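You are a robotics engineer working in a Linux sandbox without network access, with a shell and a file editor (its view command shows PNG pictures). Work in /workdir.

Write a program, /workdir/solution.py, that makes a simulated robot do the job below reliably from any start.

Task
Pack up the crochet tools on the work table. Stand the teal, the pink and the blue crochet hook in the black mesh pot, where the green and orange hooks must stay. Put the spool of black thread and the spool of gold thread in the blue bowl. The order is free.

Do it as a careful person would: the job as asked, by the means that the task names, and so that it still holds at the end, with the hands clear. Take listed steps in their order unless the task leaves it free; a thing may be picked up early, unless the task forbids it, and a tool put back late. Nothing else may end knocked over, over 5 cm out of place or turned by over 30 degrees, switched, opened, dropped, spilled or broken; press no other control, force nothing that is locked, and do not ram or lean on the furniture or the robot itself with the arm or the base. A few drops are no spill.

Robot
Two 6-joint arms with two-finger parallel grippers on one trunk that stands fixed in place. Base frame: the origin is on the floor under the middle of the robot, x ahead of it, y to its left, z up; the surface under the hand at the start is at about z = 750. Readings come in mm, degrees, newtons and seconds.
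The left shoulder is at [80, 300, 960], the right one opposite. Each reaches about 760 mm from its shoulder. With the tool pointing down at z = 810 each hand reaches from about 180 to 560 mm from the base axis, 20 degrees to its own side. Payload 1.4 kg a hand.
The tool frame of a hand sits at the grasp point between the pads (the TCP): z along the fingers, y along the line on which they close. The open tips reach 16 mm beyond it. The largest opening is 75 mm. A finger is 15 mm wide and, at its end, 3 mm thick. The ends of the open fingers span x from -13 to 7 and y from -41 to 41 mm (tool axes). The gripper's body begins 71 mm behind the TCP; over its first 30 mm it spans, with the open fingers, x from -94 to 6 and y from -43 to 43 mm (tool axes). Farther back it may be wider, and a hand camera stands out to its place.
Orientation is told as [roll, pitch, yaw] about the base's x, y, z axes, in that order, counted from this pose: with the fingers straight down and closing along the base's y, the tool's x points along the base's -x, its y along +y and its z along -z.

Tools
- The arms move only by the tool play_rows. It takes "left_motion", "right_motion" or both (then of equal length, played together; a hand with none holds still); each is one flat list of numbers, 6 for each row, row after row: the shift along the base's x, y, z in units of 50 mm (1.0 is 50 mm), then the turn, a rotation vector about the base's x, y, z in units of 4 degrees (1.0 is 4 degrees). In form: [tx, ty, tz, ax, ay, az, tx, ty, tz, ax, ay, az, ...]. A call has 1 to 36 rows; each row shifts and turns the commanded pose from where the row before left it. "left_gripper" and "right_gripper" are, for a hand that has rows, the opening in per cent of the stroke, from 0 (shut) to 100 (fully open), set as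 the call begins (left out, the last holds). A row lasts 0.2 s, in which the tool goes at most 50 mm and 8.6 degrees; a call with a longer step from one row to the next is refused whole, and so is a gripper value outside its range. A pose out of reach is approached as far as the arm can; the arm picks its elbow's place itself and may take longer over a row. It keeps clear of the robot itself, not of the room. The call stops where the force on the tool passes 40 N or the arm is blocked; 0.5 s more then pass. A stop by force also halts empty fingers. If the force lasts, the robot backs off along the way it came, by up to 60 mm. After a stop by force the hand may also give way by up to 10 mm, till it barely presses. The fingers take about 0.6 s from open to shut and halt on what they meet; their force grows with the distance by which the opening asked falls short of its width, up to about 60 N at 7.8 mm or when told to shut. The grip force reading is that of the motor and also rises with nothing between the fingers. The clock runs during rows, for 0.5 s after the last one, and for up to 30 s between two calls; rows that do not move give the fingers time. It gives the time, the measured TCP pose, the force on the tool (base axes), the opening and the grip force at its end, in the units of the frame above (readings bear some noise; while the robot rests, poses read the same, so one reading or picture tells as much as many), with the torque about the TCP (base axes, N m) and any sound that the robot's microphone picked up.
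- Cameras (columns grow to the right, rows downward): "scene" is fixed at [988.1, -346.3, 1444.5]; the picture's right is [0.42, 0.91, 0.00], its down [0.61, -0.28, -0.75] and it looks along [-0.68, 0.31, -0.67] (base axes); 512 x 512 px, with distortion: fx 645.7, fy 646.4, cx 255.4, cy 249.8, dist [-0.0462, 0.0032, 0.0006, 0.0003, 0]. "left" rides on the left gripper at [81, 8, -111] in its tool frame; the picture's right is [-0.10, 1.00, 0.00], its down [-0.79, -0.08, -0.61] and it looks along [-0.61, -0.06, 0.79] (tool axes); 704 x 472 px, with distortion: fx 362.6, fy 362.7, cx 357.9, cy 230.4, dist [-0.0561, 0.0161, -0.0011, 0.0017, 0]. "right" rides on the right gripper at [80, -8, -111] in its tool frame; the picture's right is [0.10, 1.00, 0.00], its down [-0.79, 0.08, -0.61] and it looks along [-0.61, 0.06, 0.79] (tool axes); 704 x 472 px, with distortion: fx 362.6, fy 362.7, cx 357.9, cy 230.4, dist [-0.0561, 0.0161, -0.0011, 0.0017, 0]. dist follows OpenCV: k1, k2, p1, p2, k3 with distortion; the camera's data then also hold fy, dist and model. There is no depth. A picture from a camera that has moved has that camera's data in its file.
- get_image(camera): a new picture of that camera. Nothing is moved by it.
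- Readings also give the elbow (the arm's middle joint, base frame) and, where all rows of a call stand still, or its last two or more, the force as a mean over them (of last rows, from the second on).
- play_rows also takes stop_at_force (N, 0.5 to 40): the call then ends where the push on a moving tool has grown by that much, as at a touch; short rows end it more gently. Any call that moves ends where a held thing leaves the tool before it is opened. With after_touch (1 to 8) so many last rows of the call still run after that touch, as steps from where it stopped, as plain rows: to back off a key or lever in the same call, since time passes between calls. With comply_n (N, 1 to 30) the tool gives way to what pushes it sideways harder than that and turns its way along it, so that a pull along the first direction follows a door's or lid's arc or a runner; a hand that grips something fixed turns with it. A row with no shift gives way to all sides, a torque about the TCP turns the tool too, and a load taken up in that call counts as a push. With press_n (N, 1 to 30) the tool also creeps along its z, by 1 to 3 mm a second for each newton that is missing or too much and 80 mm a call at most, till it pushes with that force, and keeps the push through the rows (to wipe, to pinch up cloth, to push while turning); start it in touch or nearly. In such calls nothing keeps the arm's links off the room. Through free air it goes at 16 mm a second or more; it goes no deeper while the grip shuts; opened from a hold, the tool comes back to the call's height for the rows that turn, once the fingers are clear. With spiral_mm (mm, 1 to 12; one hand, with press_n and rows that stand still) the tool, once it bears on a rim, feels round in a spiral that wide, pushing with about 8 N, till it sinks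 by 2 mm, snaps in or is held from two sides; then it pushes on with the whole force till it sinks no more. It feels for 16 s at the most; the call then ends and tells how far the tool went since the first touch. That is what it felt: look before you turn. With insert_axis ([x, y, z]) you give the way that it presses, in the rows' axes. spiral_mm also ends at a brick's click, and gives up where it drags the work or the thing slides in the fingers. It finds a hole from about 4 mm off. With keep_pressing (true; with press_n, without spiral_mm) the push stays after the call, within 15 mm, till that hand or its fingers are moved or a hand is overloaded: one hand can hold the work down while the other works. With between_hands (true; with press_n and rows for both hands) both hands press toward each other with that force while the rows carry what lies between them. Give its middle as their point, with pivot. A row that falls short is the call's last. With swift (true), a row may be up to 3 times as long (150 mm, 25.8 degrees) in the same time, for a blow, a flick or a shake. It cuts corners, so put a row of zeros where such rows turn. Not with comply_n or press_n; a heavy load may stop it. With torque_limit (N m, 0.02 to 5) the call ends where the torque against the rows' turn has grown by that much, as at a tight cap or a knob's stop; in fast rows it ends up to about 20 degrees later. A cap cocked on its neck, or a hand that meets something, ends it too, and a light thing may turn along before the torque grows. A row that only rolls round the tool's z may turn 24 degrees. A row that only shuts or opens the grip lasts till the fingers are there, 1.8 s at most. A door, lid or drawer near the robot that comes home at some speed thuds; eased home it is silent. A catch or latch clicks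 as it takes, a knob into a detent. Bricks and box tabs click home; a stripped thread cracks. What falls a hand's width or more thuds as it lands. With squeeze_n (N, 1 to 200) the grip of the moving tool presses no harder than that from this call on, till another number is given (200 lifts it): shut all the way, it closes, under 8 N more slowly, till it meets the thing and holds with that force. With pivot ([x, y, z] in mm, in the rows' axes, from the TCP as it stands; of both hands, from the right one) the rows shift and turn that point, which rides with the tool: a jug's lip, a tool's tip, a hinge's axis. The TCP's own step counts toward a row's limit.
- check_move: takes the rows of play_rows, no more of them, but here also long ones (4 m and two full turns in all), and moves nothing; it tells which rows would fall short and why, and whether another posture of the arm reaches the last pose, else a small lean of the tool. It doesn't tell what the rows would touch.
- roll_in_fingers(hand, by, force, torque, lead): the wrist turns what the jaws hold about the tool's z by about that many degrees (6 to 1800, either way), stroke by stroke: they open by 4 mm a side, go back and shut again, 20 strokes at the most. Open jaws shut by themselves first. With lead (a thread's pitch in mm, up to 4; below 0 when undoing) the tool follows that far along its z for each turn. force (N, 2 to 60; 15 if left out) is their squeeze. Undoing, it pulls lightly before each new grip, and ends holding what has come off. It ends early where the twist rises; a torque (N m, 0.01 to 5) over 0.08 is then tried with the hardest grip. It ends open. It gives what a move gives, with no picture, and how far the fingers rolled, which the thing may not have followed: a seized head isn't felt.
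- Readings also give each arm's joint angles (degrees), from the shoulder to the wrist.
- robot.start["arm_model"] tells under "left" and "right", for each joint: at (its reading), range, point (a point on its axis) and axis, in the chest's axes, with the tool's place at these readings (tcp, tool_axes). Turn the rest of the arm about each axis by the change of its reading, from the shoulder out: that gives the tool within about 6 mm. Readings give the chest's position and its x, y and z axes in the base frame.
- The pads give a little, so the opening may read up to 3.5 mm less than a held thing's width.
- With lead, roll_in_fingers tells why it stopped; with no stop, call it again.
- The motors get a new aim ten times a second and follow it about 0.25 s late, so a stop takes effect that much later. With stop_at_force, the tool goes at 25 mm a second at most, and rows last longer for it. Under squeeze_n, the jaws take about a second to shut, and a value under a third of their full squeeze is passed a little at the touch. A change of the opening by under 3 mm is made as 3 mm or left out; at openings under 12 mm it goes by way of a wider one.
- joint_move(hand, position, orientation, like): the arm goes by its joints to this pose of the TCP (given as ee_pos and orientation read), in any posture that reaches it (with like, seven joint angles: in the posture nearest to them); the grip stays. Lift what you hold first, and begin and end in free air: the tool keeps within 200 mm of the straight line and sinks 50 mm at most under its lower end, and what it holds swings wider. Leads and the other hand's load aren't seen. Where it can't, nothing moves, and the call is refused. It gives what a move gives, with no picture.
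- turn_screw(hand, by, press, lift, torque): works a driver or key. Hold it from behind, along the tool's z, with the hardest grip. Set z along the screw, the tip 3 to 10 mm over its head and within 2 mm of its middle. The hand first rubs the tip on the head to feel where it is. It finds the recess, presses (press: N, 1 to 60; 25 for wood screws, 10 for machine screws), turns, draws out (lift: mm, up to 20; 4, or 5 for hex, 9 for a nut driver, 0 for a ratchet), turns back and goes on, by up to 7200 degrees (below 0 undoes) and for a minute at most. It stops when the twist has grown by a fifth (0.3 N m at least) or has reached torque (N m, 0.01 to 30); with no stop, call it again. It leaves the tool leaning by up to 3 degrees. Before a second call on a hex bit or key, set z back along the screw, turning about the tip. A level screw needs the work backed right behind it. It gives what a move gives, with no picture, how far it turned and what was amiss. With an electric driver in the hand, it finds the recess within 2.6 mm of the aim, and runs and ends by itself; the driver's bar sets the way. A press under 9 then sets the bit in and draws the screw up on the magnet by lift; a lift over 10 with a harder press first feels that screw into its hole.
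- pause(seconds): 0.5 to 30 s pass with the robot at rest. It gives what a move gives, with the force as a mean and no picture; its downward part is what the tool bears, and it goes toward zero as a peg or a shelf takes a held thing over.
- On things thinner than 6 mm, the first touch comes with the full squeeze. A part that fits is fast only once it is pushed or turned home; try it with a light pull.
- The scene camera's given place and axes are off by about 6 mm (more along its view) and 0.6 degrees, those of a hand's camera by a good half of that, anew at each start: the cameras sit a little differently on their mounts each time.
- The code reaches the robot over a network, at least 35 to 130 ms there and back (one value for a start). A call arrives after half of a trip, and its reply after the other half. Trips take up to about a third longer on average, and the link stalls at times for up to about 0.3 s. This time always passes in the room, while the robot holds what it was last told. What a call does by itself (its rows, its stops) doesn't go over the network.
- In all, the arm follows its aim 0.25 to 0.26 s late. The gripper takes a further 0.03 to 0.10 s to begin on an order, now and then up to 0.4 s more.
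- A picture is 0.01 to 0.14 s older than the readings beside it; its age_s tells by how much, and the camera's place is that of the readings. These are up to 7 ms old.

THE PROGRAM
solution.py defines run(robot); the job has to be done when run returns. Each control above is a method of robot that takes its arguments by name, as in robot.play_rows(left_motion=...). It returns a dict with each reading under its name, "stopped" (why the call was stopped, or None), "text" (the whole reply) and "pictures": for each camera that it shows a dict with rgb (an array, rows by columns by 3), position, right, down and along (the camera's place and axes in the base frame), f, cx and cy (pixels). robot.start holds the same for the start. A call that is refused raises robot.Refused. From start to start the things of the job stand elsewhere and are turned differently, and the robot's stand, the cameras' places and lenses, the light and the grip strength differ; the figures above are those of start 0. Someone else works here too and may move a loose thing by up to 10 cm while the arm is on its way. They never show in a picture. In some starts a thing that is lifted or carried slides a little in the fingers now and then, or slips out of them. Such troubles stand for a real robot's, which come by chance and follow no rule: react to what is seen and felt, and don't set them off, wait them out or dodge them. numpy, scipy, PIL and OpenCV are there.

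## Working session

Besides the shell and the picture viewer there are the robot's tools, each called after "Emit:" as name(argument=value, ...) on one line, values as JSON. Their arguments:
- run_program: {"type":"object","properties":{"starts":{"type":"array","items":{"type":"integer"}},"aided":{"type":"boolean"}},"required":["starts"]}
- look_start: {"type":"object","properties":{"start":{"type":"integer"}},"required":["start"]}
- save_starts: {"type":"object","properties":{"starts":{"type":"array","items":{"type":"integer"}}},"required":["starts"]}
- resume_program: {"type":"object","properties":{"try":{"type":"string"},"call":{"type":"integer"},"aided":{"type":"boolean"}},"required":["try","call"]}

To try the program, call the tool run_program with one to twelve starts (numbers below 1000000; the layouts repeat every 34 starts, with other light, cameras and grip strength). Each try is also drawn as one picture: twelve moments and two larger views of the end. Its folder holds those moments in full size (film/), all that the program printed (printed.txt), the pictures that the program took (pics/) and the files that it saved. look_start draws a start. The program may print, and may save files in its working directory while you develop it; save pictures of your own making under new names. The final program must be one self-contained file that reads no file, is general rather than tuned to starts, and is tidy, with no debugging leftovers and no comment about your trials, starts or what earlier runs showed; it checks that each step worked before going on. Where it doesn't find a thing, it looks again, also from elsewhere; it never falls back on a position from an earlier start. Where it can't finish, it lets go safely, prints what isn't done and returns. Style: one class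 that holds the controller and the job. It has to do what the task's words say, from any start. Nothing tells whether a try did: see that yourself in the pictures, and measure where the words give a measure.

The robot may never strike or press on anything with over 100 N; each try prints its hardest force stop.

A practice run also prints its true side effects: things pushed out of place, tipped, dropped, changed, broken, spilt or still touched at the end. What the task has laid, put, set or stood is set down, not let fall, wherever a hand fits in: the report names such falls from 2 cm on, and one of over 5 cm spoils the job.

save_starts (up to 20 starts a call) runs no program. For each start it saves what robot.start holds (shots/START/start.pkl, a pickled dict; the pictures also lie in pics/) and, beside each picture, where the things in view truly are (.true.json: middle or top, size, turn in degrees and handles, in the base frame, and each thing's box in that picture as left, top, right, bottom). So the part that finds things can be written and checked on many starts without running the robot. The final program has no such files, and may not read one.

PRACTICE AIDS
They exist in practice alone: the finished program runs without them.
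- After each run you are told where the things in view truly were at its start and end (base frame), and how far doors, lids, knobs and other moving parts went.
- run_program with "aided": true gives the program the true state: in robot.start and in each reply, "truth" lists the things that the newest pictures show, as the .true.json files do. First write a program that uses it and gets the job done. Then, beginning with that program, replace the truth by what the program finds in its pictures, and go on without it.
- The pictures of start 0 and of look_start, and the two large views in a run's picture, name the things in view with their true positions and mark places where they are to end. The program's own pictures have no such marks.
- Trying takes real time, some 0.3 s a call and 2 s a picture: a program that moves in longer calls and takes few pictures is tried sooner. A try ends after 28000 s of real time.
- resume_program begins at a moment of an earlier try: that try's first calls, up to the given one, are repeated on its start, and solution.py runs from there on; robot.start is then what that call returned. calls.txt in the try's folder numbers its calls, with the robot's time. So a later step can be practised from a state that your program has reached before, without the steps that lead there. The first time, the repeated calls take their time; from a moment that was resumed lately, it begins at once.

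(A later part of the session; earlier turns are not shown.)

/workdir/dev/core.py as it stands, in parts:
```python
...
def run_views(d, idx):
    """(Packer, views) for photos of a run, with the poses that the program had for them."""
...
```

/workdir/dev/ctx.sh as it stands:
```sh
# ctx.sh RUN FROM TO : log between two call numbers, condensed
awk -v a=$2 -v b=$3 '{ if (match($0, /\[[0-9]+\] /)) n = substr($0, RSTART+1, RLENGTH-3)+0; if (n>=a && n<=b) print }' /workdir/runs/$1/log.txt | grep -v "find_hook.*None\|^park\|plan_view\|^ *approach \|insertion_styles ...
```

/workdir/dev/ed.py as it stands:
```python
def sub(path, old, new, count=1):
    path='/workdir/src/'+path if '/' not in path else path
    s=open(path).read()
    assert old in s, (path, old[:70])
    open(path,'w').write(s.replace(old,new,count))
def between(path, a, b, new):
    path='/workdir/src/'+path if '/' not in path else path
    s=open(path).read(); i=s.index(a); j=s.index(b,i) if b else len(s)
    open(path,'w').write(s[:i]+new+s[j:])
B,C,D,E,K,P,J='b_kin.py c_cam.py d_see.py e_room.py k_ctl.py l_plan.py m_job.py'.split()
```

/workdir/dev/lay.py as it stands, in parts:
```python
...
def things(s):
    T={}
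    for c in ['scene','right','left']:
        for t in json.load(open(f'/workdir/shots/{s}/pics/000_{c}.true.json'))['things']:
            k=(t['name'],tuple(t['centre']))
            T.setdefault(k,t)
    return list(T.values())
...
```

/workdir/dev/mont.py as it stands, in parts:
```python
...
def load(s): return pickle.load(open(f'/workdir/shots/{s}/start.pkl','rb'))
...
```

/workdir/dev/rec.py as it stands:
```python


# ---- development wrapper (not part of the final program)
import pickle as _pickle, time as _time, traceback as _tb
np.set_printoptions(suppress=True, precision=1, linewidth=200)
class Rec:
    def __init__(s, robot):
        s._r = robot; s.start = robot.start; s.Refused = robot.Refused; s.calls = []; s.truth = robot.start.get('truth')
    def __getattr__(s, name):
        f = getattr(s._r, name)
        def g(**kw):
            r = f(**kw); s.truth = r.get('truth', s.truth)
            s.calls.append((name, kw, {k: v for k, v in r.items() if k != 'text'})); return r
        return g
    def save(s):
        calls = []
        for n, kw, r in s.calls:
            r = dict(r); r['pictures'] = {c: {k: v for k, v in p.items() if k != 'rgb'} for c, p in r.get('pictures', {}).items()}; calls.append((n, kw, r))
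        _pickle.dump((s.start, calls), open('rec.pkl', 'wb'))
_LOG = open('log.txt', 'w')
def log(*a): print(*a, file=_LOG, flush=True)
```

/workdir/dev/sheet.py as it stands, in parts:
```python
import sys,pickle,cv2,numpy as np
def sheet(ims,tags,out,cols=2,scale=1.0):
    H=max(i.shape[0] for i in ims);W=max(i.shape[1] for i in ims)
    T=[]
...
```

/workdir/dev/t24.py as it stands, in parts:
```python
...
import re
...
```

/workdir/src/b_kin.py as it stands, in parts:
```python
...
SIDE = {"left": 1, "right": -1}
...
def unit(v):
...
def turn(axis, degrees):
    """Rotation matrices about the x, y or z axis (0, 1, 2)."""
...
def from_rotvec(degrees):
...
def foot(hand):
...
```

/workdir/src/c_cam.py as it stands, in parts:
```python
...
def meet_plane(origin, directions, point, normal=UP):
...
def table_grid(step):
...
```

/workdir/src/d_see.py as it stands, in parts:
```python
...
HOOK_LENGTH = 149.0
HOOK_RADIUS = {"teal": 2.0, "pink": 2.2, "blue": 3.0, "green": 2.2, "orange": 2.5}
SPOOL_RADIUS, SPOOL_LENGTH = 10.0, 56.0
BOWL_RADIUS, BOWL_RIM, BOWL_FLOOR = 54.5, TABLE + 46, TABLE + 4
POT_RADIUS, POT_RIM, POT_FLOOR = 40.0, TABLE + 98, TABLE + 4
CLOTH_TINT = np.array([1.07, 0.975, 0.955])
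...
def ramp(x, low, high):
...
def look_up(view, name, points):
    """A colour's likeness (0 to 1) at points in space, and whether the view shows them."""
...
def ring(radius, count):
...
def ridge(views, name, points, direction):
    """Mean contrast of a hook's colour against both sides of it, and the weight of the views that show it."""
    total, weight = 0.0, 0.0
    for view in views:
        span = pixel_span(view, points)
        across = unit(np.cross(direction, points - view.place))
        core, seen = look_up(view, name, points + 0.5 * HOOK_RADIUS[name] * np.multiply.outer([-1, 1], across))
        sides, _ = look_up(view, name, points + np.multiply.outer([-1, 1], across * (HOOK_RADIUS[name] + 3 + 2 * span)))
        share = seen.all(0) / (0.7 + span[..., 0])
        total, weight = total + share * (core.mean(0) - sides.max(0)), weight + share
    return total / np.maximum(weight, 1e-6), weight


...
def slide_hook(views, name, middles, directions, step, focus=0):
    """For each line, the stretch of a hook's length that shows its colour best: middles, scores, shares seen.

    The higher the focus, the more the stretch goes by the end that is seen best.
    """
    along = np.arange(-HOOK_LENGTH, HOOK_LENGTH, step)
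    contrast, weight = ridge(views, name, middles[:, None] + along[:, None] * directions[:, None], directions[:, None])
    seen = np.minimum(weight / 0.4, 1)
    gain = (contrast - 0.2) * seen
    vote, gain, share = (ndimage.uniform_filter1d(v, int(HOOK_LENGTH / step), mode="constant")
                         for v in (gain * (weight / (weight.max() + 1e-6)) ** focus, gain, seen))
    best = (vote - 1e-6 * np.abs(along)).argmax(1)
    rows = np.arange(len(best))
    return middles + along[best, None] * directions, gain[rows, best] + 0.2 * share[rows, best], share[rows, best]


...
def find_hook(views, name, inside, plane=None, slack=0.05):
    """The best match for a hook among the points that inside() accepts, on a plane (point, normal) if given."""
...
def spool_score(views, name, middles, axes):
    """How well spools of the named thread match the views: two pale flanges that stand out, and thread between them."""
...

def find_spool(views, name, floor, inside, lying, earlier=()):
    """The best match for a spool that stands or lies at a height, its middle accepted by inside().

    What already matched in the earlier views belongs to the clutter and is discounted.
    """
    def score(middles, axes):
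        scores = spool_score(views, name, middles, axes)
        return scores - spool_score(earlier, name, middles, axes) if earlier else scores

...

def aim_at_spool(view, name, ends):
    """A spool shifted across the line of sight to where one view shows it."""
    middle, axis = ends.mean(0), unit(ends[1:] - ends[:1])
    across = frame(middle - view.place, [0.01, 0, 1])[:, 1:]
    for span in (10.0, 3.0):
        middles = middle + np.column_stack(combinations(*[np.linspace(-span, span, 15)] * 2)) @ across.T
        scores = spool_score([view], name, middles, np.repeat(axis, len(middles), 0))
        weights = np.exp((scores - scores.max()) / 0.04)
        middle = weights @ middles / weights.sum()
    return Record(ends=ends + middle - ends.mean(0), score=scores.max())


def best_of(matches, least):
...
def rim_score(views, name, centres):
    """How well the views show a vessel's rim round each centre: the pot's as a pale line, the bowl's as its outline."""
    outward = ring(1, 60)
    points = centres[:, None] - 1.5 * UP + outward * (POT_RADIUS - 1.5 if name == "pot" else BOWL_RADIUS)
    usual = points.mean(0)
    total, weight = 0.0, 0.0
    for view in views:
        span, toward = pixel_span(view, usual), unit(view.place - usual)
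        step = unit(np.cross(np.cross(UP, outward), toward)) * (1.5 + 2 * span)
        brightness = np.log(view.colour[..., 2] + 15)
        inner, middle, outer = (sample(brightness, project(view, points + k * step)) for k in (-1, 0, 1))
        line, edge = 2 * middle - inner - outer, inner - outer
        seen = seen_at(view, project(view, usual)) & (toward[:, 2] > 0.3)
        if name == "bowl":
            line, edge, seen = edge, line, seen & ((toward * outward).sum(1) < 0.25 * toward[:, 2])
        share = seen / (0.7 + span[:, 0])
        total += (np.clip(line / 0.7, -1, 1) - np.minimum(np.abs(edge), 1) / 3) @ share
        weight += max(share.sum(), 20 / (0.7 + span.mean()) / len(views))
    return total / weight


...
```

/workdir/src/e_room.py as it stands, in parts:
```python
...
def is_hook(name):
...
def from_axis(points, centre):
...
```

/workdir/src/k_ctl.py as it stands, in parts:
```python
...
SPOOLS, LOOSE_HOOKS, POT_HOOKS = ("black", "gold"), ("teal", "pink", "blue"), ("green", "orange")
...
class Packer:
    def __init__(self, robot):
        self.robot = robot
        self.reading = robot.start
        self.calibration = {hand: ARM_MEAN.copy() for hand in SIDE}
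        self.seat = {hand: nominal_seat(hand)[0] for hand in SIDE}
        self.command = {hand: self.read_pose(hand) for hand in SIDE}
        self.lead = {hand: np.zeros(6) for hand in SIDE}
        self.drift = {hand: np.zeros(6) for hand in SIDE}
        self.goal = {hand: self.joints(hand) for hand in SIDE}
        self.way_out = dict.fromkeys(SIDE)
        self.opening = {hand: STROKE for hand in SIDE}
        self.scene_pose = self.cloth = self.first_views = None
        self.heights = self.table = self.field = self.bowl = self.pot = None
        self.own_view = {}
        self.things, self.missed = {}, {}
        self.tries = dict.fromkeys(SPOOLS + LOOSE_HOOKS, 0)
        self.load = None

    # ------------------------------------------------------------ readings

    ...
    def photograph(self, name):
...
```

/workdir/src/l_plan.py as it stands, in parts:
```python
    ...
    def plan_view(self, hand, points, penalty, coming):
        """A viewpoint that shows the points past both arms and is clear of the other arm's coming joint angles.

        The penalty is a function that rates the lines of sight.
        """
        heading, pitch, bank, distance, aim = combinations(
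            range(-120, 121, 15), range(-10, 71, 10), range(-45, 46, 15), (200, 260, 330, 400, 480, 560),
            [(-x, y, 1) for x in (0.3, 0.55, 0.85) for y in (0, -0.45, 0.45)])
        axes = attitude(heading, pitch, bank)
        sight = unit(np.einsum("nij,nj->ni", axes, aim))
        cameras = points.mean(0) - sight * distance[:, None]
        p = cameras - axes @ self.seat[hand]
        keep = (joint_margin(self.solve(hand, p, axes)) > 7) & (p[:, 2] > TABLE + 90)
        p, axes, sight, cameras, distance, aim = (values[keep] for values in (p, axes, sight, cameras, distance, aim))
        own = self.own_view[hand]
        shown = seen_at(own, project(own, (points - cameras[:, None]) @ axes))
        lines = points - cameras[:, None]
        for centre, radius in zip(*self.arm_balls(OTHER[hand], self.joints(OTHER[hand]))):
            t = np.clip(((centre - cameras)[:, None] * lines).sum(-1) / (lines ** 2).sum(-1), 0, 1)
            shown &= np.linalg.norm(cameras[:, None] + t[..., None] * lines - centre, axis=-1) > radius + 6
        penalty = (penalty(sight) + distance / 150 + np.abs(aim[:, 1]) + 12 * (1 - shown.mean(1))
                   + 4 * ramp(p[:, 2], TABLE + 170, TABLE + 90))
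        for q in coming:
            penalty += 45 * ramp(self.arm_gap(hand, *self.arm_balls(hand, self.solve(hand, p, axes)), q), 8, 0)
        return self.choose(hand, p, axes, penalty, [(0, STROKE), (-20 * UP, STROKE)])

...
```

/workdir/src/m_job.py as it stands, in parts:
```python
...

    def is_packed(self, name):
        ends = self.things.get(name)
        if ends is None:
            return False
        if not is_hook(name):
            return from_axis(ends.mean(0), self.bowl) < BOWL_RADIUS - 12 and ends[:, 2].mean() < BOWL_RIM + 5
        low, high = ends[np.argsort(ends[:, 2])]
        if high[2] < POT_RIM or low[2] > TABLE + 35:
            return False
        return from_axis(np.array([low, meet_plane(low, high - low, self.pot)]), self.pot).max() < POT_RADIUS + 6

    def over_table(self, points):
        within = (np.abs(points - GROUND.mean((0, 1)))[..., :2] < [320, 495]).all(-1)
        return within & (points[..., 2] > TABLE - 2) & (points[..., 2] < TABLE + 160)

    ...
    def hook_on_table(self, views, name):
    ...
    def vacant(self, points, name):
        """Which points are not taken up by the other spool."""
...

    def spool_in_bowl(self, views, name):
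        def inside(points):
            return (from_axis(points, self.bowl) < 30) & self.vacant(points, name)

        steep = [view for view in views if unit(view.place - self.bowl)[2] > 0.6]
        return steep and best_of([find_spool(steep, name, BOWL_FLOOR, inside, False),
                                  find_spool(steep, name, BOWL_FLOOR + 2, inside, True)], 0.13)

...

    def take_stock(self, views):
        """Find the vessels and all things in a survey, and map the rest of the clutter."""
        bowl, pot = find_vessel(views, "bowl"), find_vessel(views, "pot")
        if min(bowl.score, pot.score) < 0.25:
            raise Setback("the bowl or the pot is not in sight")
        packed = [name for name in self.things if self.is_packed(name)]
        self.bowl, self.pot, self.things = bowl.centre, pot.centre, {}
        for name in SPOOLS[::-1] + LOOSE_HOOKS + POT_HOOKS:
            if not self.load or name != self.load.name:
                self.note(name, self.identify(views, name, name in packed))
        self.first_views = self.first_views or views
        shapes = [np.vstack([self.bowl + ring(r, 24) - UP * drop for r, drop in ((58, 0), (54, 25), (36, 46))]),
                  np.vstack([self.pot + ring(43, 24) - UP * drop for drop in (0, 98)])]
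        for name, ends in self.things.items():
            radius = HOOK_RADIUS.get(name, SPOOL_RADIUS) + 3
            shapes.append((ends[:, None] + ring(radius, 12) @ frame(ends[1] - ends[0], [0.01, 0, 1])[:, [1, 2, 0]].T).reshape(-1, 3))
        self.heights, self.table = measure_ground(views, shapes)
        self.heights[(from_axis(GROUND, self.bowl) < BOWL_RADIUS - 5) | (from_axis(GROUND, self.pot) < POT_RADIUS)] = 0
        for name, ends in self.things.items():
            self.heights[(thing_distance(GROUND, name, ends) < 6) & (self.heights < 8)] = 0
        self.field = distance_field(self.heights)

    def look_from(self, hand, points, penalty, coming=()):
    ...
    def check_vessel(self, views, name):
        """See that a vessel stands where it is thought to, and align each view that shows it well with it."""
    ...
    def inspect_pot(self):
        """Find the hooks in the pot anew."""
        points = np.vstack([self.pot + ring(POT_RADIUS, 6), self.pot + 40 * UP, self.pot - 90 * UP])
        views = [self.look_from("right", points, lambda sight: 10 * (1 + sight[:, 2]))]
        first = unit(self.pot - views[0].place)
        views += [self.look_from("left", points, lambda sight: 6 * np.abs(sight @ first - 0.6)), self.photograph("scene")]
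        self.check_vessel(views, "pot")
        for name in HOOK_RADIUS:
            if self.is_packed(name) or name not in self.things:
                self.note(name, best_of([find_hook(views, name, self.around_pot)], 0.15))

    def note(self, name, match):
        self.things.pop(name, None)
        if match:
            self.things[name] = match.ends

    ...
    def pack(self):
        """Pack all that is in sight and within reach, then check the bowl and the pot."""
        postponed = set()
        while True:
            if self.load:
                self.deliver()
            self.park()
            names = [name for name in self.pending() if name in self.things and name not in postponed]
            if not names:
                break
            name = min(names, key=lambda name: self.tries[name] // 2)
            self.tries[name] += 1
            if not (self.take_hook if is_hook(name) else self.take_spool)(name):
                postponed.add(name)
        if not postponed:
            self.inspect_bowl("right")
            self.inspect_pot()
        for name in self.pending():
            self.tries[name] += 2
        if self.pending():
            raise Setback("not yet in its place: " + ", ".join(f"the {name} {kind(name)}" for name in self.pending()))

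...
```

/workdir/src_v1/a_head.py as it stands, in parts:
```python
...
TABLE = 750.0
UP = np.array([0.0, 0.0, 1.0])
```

View /workdir/dev/o.png

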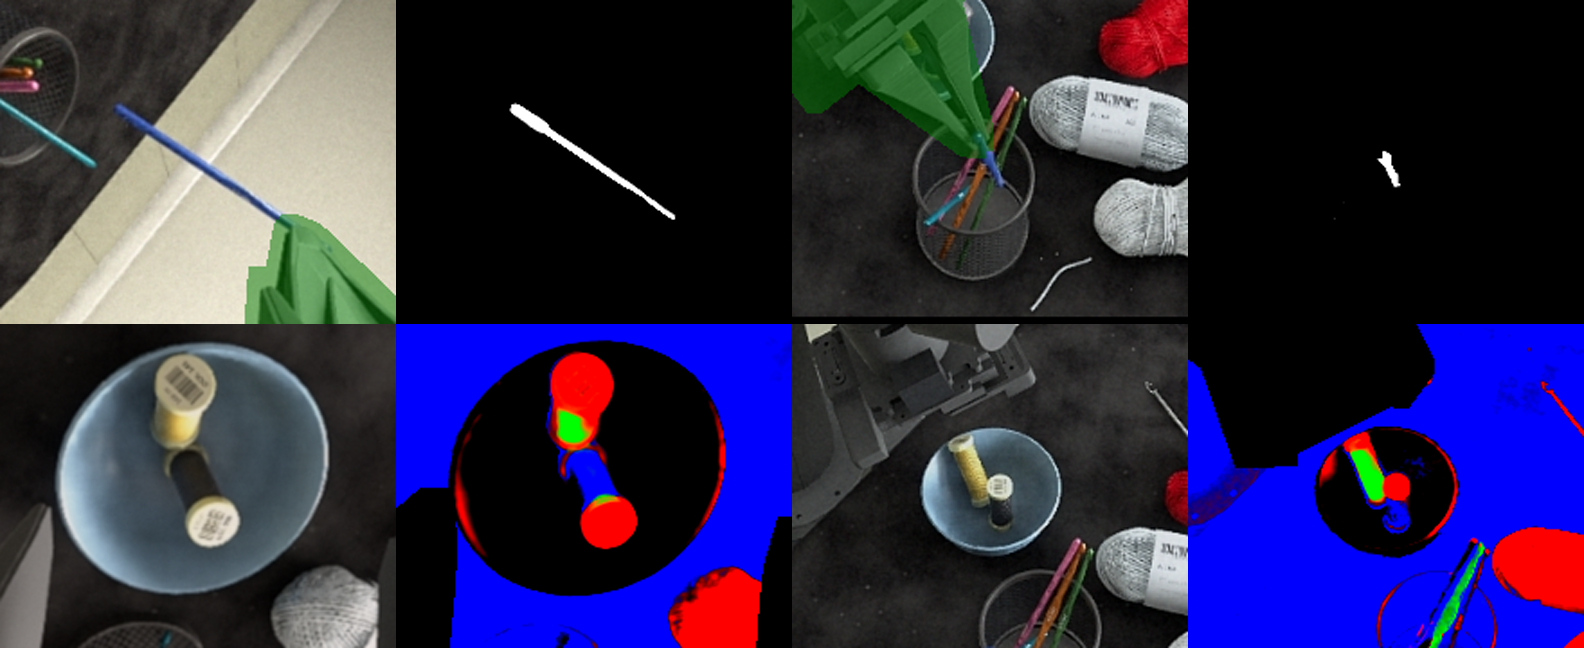

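```bash
cd /workdir/dev; python t24.py 023_start5:65,66,67 3 0.8; sh ctx.sh 023_start5 255 263 | grep  "travel"; grep -n "fit_rim pot\|find_vessel pot" ../runs/023_start5/log.txt | sed -E 's/\] \[.*\] ->/]/' | cut -c1-110 | tail -32 | head -24
```

```text
  [258] travel right -> at[621.1,-304.,960.3] err[0.3,-0.3,1.9] w23.8 g0
  [261] travel left -> at[542.9,-137.1,924.9] err[-1.3,-1.2,2.3] w74.6 g0
5: fit_rim pot [676.5,-270.5,848.] <centre=[677.3,-271.4,848.] score=0.66>
6: find_vessel pot -> <centre=[677.3,-271.4,848.] score=0.66>
181: fit_rim pot [676.5,-270.5,848.] <centre=[677.3,-271.5,848.] score=0.72>
182: find_vessel pot -> <centre=[677.3,-271.5,848.] score=0.72>
220: fit_rim pot [677.3,-271.5,848.] <centre=[677.1,-271.4,847.8] score=0.74>
221: fit_rim pot [677.3,-271.5,848.] <centre=[677.5,-271.5,847.8] score=0.73>
230: fit_rim pot [677.3,-271.5,848.] <centre=[677.5,-271.3,847.7] score=0.69>
231: fit_rim pot [677.3,-271.5,848.] <centre=[677.5,-271.6,847.8] score=0.72>
249:  fit_rim pot [677.3,-271.5,848.] <centre=[676.9,-272.5,847.7] score=0.86>
250:  fit_rim pot [677.3,-271.5,848.] <centre=[677.3,-271.5,848.] score=0.00>
251:  fit_rim pot [677.3,-271.5,848.] <centre=[677.6,-271.4,847.8] score=0.55>
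285: fit_rim pot [677.3,-271.5,848.] <centre=[677.3,-272.2,848.4] score=0.77>
286: fit_rim pot [677.3,-271.5,848.] <centre=[677.6,-271.4,847.8] score=0.55>
295: fit_rim pot [677.3,-271.5,848.] <centre=[677.1,-271.8,847.8] score=0.66>
296: fit_rim pot [677.3,-271.5,848.] <centre=[677.5,-271.4,847.9] score=0.52>
314:  fit_rim pot [677.3,-271.5,848.] <centre=[677.1,-273.2,847.7] score=0.80>
315:  fit_rim pot [677.3,-271.5,848.] <centre=[677.3,-271.5,848.] score=0.00>
316:  fit_rim pot [677.3,-271.5,848.] <centre=[677.7,-271.4,847.6] score=0.49>
348: fit_rim pot [677.3,-271.5,848.] <centre=[677.1,-271.4,847.7] score=0.63>
349: fit_rim pot [677.3,-271.5,848.] <centre=[677.7,-271.5,847.6] score=0.48>
357: fit_rim pot [677.3,-271.5,848.] <centre=[677.1,-271.,847.2] score=0.58>
358: fit_rim pot [677.3,-271.5,848.] <centre=[677.8,-271.5,847.6] score=0.47>
376:  fit_rim pot [677.3,-271.5,848.] <centre=[677.,-271.7,847.8] score=0.70>
377:  fit_rim pot [677.3,-271.5,848.] <centre=[683.,-267.3,846.1] score=0.54>
```

View /workdir/dev/o.png

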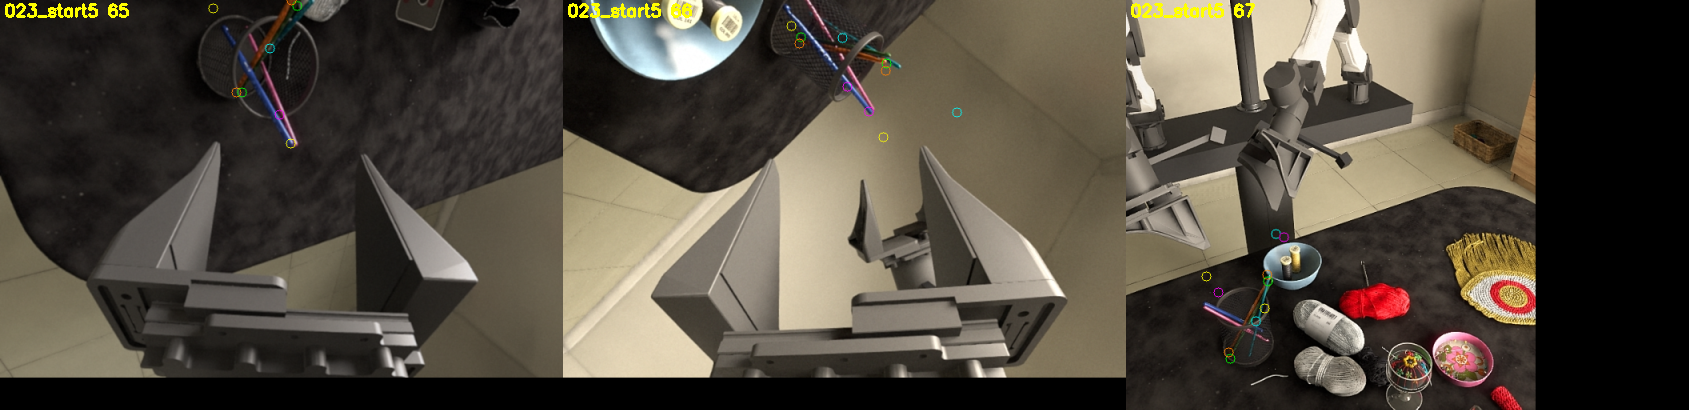

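```bash
cd /workdir/dev; cp -r ../src ../src_v2; cat > p3.py <<'EOF'
from ed import *
sub(D,'''        across = unit(np.cross(direction, points - view.place))
        core, seen''','''        aslant = np.cross(direction, unit(points - view.place))
        across = unit(aslant)
        core, seen''')
sub(D,'''        share = seen.all(0) / (0.7 + span[..., 0])
        total, weight = total + share * (core.mean(0) - sides.max(0)), weight + share''','''        share = seen.all(0) * np.linalg.norm(aslant, axis=-1) / (0.7 + span[..., 0])
        total, weight = total + share * np.maximum(core.mean(0) - sides.max(0), 0), weight + share''')
sub(D,'''    The higher the focus, the more the stretch goes by the end that is seen best.
''','''    The higher the focus, the more the stretch goes by the end that is seen best. In doubt, a steep hook stands on the floor.
''')
sub(D,'''    best = (vote - 1e-6 * np.abs(along)).argmax(1)
''','''    rise = directions[:, 2:]
    afloat = middles[:, 2:] + along * rise - HOOK_LENGTH / 2 * np.abs(rise) - POT_FLOOR - 2
    best = (vote + 0.08 * (np.abs(rise) > 0.5) * np.exp(-(afloat / 8) ** 2) - 1e-6 * np.abs(along)).argmax(1)
''')
sub(D,'(toward[:, 2] > 0.3)','(toward[:, 2] > 0.38)')
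between(D,'def find_spool(','def aim_at_spool','''def find_spool(views, name, floor, inside, tilts=(0,), earlier=()):
    """The best match for a spool that rests on a floor at one of the tilts, its middle accepted by inside().

    What already matched in the earlier views belongs to the clutter and is discounted.
    """
    def score(middles, axes):
        scores = spool_score(views, name, middles, axes)
        return scores - spool_score(earlier, name, middles, axes) if earlier else scores

    def paleness(pictures, points):
        values, seen = sum(np.array(look_up(view, "white", points)) for view in pictures)
        return values / np.maximum(seen, 1)

    starts = []
    for tilt in tilts:
        axis = turn(1, tilt) @ UP
        flanges = table_grid(3.0 if tilt else 2.5) + UP * (floor - TABLE + axis @ [SPOOL_RADIUS, 0, SPOOL_LENGTH - 1])
        flanges = flanges[paleness(views, flanges) > (0.25 if tilt > 60 else 0.5)]
        if earlier and len(flanges):
            flanges = flanges[paleness(earlier, flanges) < 0.5]
        axes = turn(2, np.arange(0, 360, 15 if tilt else 360)) @ axis
        middles, axes = (flanges[:, None] - 27 * axes).reshape(-1, 3), np.tile(axes, (len(flanges), 1))
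        middles, axes = middles[inside(middles)], axes[inside(middles)]
        if len(middles):
            scores = score(middles, axes)
            starts.append((scores.max(), middles[scores.argmax()], axes[scores.argmax()]))
    if not starts:
        return None
    _, middle, axis = max(starts, key=lambda start: start[0])
    loose = axis[2] < 0.999
    trials = np.random.default_rng(0).uniform(-1, 1, (2, 1500 if loose else 150, 3))
    for span in (5.0, 3.5, 2.5):
        middles, axes = middle + span * trials[0] * [1, 1, loose], from_rotvec(3 * span * trials[1] * loose) @ axis
        scores = score(middles, axes)
        weights = np.exp((scores - scores.max()) / 0.03)
        middle, axis = weights @ middles / weights.sum(), unit(weights @ axes)
    return Record(ends=middle + np.outer([-0.5, 0.5], SPOOL_LENGTH * axis), score=scores.max())


''')
sub(D,'SPOOL_RADIUS, SPOOL_LENGTH = 10.0, 56.0\n','SPOOL_RADIUS, SPOOL_LENGTH = 10.0, 56.0\nSPOOL_TILTS = (0, 28, 45, 62, 77, 90)\n')
between(J,'    def is_packed(','    def over_table','''    def is_home(self, name, ends):
        """Whether a thing with these ends is in the bowl, or stands in the pot."""
        if not is_hook(name):
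            return from_axis(ends.mean(0), self.bowl) < BOWL_RADIUS - 12 and ends[:, 2].mean() < BOWL_RIM + 5
        low, high = ends[np.argsort(ends[:, 2])]
        if high[2] < POT_RIM or low[2] > TABLE + 35:
            return False
        return from_axis(np.array([low, meet_plane(low, high - low, self.pot)]), self.pot).max() < POT_RADIUS + 6

    def is_packed(self, name):
        return name in self.things and self.is_home(name, self.things[name])

''')
between(J,'    def spool_in_bowl(','    def take_stock','''    def hook_in_pot(self, views, name):
        """A hook in or on the pot; the mesh dims one that stands in it."""
        hook = find_hook(views, name, self.around_pot)
        return hook and best_of([hook], 0.13 if self.is_home(name, hook.ends) else 0.4)

    def spool_in_bowl(self, views, name):
        def inside(points):
            return (from_axis(points, self.bowl) < 34) & self.vacant(points, name)

        steep = [view for view in views if unit(view.place - self.bowl)[2] > 0.6]
        return steep and best_of([find_spool(steep, name, BOWL_FLOOR, inside, SPOOL_TILTS)], 0.15)

    def spool_on_table(self, views, name):
        def inside(points):
            near = np.minimum(*(from_axis(points, foot(hand)) for hand in SIDE)) < 830
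            return near & (from_axis(points, self.bowl) > BOWL_RADIUS - 10) & self.vacant(points, name)

        standing = best_of([find_spool(views, name, TABLE, inside)], 0.27)
        return standing or self.first_views and best_of([find_spool(views, name, TABLE, inside, SPOOL_TILTS, self.first_views)], 0.17)

    def identify(self, views, name):
        """The best match for a thing anywhere."""
        if not is_hook(name):
            return best_of([self.spool_in_bowl(views, name), self.spool_on_table(views, name)], 0)
        found = self.hook_in_pot(views, name)
        if name in LOOSE_HOOKS:
            found = best_of([found, best_of([self.hook_on_table(views, name)], 0.3)], 0)
            if not best_of([found], 0.55):
                found = best_of([found, best_of([find_hook(views, name, self.over_table)], 0.35)], 0)
        return found

''')
between(J,'        packed = [name for name in self.things if','        self.first_views = self.first','''        packed = {name: ends + (pot.centre - self.pot if is_hook(name) else bowl.centre - self.bowl)
                  for name, ends in self.things.items() if self.is_packed(name)}
        self.bowl, self.pot, self.things = bowl.centre, pot.centre, packed
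        for name in SPOOLS[::-1] + LOOSE_HOOKS + POT_HOOKS:
            if not self.load or name != self.load.name:
                match = self.identify(views, name)
                if name not in packed or match and match.score > (0.3 if self.is_home(name, match.ends) else 0.5):
                    self.note(name, match)
''')
sub(J,'''        """Find the vessels and all things in a survey, and map the rest of the clutter."""''','''        """Find the vessels and all things in a survey, and map the clutter; what is packed stays so unless it shows elsewhere."""''')
between(J,'        points = np.vstack([self.pot + ring(POT_RADIUS, 6), self.pot + 40','    def note(','''        points = self.pot + np.vstack([ring(POT_RADIUS, 6), ring(60, 6) + 32 * UP, -90 * UP])
        views = [self.look_from("right", points, lambda sight: 10 * (1 + sight[:, 2]))]
        first = unit(self.pot - views[0].place)
        views.append(self.look_from("left", points, lambda sight: 6 * np.abs(sight @ first - 0.6) + 15 * np.maximum(sight[:, 2] + 0.55, 0)))
        views.append(self.photograph("scene"))
        self.check_vessel(views, "pot")
        for name in HOOK_RADIUS:
            if self.is_packed(name) or name not in self.things:
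                self.note(name, self.hook_in_pot(views, name))

''')
sub(J,'''        postponed = set()
''','''        postponed = set()
        if not self.load and any(name not in self.things for name in HOOK_RADIUS):
            self.inspect_pot()
''')
sub(P,'''                   + 4 * ramp(p[:, 2], TABLE + 170, TABLE + 90))''','''                   + 4 * ramp(p[:, 2], TABLE + 170, TABLE + 90) + self.chance.uniform(0, 1, len(p)))''')
sub(P,'''        The penalty is a function that rates the lines of sight.''','''        The penalty is a function that rates the lines of sight. A little chance makes a second look differ from the first.''')
sub(K,'        self.load = None\n','        self.load = None\n        self.chance = np.random.default_rng(0)\n')
EOF
python p3.py; cat > t26.py <<'EOF'
# re-run the pot and bowl inspections and the in-hand measurements of runs with the present code
from core import *
import re,time
np.set_printoptions(precision=0)
for d in sys.argv[1:]:
    L=open(f'/workdir/runs/{d}/log.txt').read().split('\n'); out=[]
    for k,l in enumerate(L):
        if 'inspect_pot' in l or 'inspect_bowl' in l:
            pot='pot' in l; idx=[int(x) for x in re.findall(r'photo #(\d+)','\n'.join(L[k:k+16]))][:3 if pot else 2]
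            m,views=run_views(d,idx); m.things=dict(m.things)
            try: m.check_vessel(views,'pot' if pot else 'bowl')
            except Setback as e: out.append(f'[{idx[0]} {e}]'); continue
            r=[]
            if pot:
                for n in HOOK_RADIUS:
                    if m.is_packed(n) or n not in m.things:
                        h=m.hook_in_pot(views,n); r.append(f'{n[0]}-' if not h else f"{n[0]}{100*h.score:.0f}"+('' if m.is_home(n,h.ends) else '!')+('' if abs(h.ends[:,2].min()-756)<5 else f'z{h.ends[:,2].min():.0f}'))
            else:
                names=[n for n in SPOOLS[::-1] if m.is_packed(n) or n not in m.things]
                for n in names: m.things.pop(n,None)
                for n in names:
                    h=m.spool_in_bowl(views,n); m.note(n,h); r.append(f'{n[0].upper()}-' if not h else f"{n[0].upper()}{100*h.score:.0f}/{np.degrees(np.arccos(min(1,abs(unit(h.ends[1]-h.ends[0])[2])))):.0f}")
            out.append(f'[{idx[0]} '+' '.join(r)+']')
    print(d,*out,flush=True)
EOF
(python t26.py 023_start5 023_start11 023_start18 022_start2 022_start13 > a.txt 2>&1 &  python t26.py 023_start10 023_start14 023_start17 022_start19 022_start22 022_start23 > b.txt 2>&1; wait); cat a.txt b.txt
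```

```text
023_start5 [19 B37/0] [25 G49/0 B39/0] [49 p76 g57 o85] [57 p62 b59 g49 o71] [65 t46 p75 b83 g36 o57] [83 G49/0 B41/0] [85 t52 p61 b59 g45 o69]
023_start11 [19 B47/0] [25 G36/0 B40/0] [33 t67 g84 o88] [57 t41 p88 g58 o58] [67 t42 p86 b74 g59 o69] [118 G37/0 B53/28] [120 t43 p86 b72 g53 o55]
023_start18 [19 B77/0] [25 G89/40 B84/0] [33 t84 g78 o81] [41 t73 p75 g72 o67] [74 t69 p84 b82 g74 o72] [77 G89/39 B85/0] [79 t69 p84 b81 g74 o72] [97 G89/39 B79/0] [99 t69 p84 b81 g73 o72]
022_start2 [19 B49/0] [25 G40/0 B68/88] [35 t84 g79 o81] [43 t74 p86 g45 o63] [67 t72 p67 b53 g46 o61] [70 G39/0 B54/44] [72 t72 p65 b58 g62 o71]
022_start13 [19 B48/0] [25 G49/18 B28/0] [33 t78 g75 o83] [57 t77 p82 g52 o56] [66 t67 p87 b80 g44 o56] [69 G35/0 B28/0] [71 t70 p86 b82 g49 o56]
023_start10 [19 B45/0] [25 G47/0 B46/41] [33 t70 g58 o86] [41 t71 p86 g67 o83] [49 t57 p49 b78 g62 o76] [52 G48/0 B37/0] [54 t56 p48 b77 g61 o76]
023_start14 [19 B49/0] [25 G53/0 B47/0] [33 t89 g62 o84] [41 t81 p93 g66 o79] [50 t62 p80 b75 g77 o78] [53 G36/20 B58/27] [55 t62 p90 b72 g64 o76]
023_start17 [19 B29/0] [25 G37/26 B64/27] [33 t75 g67 o75] [41 t76 p71 g65 o71] [65 t74 p65 b79 g65 o68] [68 G37/24 B63/27] [70 t64 p42 b63 g53 o49]
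022_start19 [19 B46/0] [61 t81 g81 o87] [71 t66 p87 g54 o73] [80 t61 p85 b73 g49 o69] [87 G49/0 B38/0] [89 G32/0 B79/32] [91 t62 p83 b67 g43 o67]
022_start22 [19 B51/0] [25 G62/0 B47/0] [33 t75 g74 o85] [41 t75 p82 g46 o73] [49 t72 p60 b58 g46 o58] [52 G53/0 B46/0] [54 t72 p61 b57 g46 o58]
022_start23 [19 B47/0] [25 G82/0 B46/0] [33 t77 g53 o89] [42 t61 p92 g45 o84] [51 t61 p91 b62 g41 o82] [54 G57/0 B46/0] [56 t59 p91 b62 g40 o83]
```

```bash
cd /workdir && sh dev/build.sh && wc -l solution.py src/* && cat dev/build.sh && cat dev/trace.py | head -80
```

```text
1824 solution.py
  1824 solution.py
    17 src/a_head.py
   128 src/b_kin.py
   223 src/c_cam.py
   338 src/d_see.py
   133 src/e_room.py
   263 src/k_ctl.py
   227 src/l_plan.py
   409 src/m_job.py
  3562 total
cd /workdir && cat src/*.py dev/rec.py dev/trace.py > solution.py && python -c "import ast;ast.parse(open('solution.py').read())" && wc -l solution.py
def _short(x):
    if isinstance(x, np.ndarray): return np.array2string(x.ravel()[:9], precision=1, separator=',').replace(' ', '')
    if isinstance(x, Record):
        d = x.__dict__
        if 'rgb' in d: return 'view'
        if 'axes' in d:
            z = x.axes[:, 2]
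            return f"<{x.hand} p{_short(x.p)} hd{np.degrees(np.arctan2(z[1],z[0])):.0f} pit{np.degrees(np.arccos(np.clip(-z[2],-1,1))):.0f} yt{np.degrees(np.arcsin(x.axes[2,1])):.0f} c{x.cost:.1f} " + ' '.join(f'{k}={_short(d[k])}' for k in ('opening', 'style', 'up', 'gap', 'ends') if k in d) + '>'
        return '<' + ' '.join(f'{k}={_short(v)}' for k, v in d.items() if k not in ('spots',)) + '>'
    if isinstance(x, (float, np.floating)): return f'{x:.2f}'
    if isinstance(x, dict) and len(x) > 3: return '.'
    if isinstance(x, dict): return '{' + ' '.join(f'{k}:{_short(v)}' for k, v in x.items()) + '}'
    return str(x) if isinstance(x, (str, int, bool, np.bool_, type(None))) else '.'
_depth = [0]; _M = [None]; _quiet = [0]
def _state(m, h):
    p, a = m.pose(h); g, ga = m.goal_pose(h)
    return f"at{_short(p)} err{_short(p-g)} rot{np.linalg.norm(to_rotvec(a@ga.T)):.1f} w{m.width(h):.1f} g{m.reading[h+'_grip_force']:.0f} F{_short(np.array(m.reading[h+'_wrist_force']))}"
def _wrap(owner, name, enter=False, state=False, quiet=False):
    f = owner[name] if isinstance(owner, dict) else getattr(owner, name)
    def g(*a, **k):
        m = _M[0]; args = ' '.join(s for s in map(_short, a) if s != '.' and s != 'view' and len(s) < 200)
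        if name in ('glide',): args = ' '.join(map(_short, a[1:3]))
        if name == 'travel': args = a[1]
        if enter and not _quiet[0]: log(' ' * _depth[0] + f'[{len(m.robot.calls)}] {name} {args}')
        _depth[0] += enter; _quiet[0] += quiet; n = len(m.robot.calls)
        try: r = f(*a, **k)
        except Setback as e:
            if not getattr(e, 'told', 0): log(f'!!! [{len(m.robot.calls)}] {name}: {e}'); e.told = 1
            raise
        finally: _depth[0] -= enter; _quiet[0] -= quiet
        if not _quiet[0]:
            if state and len(m.robot.calls) > n: log(' ' * _depth[0] + f'[{len(m.robot.calls)}] {name} {args} -> {_state(m, a[1])}')
            elif not state and (not enter or r is not None and not isinstance(r, list)): log(' ' * _depth[0] + f'{name} {args} -> {_short(r)}')
        return r
    if isinstance(owner, dict): owner[name] = g
    else: setattr(owner, name, g)
def _catch(name):
    f = getattr(Packer, name)
    def g(self, *a, **k):
        try: return f(self, *a, **k)
        except Setback as e: log(f'!!! [{len(self.robot.calls)}] {name}: {e}'); e.told = 1; raise
    setattr(Packer, name, g)
def _trace():
    for n in 'take_spool place_spool take_hook put_down stand_hook inspect_pot inspect_bowl grasp release recover approach take_stock'.split(): _wrap(Packer, n, enter=True)
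    for n in 'survey'.split(): _wrap(Packer, n, enter=True, quiet=True)
    for n in 'park'.split(): _wrap(Packer, n, quiet=True, state=False)
    for n in 'check_grip check_vessel play'.split(): _catch(n)
    for n in 'travel glide settle set_opening'.split(): _wrap(Packer, n, state=True)
    for n in 'plan_spool_pick plan_spool_drop plan_hook_pick plan_insertion plan_lay plan_view measure_grip'.split(): _wrap(Packer, n)
    for n in 'insertion_styles plan_relay identify'.split(): _wrap(Packer, n, quiet=True)
    for n in 'find_hook find_spool aim_at_spool find_vessel fit_rim'.split(): _wrap(globals(), n)
    f = Packer.photograph
    def g(self, name):
        v = f(self, name); self.shots = getattr(self, 'shots', 0) + 1
        _POSES.append((name, v.place, v.axes, v.arms, dict(self.things), self.bowl, self.pot, self.load and self.load.name))
        if not _quiet[0]: log(' ' * _depth[0] + f'[{len(self.robot.calls)}] photo #{self.shots - 1} {name}')
        return v
    Packer.photograph = g
_POSES = []
def run(robot):
    r = Rec(robot); m = Packer(r); _M[0] = m; _trace(); t = _time.time(); c = _time.process_time()
    try: m.work()
    except Exception: log(_tb.format_exc()); print('EXC', _tb.format_exc()[-300:])
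    log('real', _time.time() - t, 'cpu', _time.process_time() - c)
    r.save(); _pickle.dump((_POSES, m.calibration, m.seat, m.heights, m.table), open('poses.pkl', 'wb'))
```

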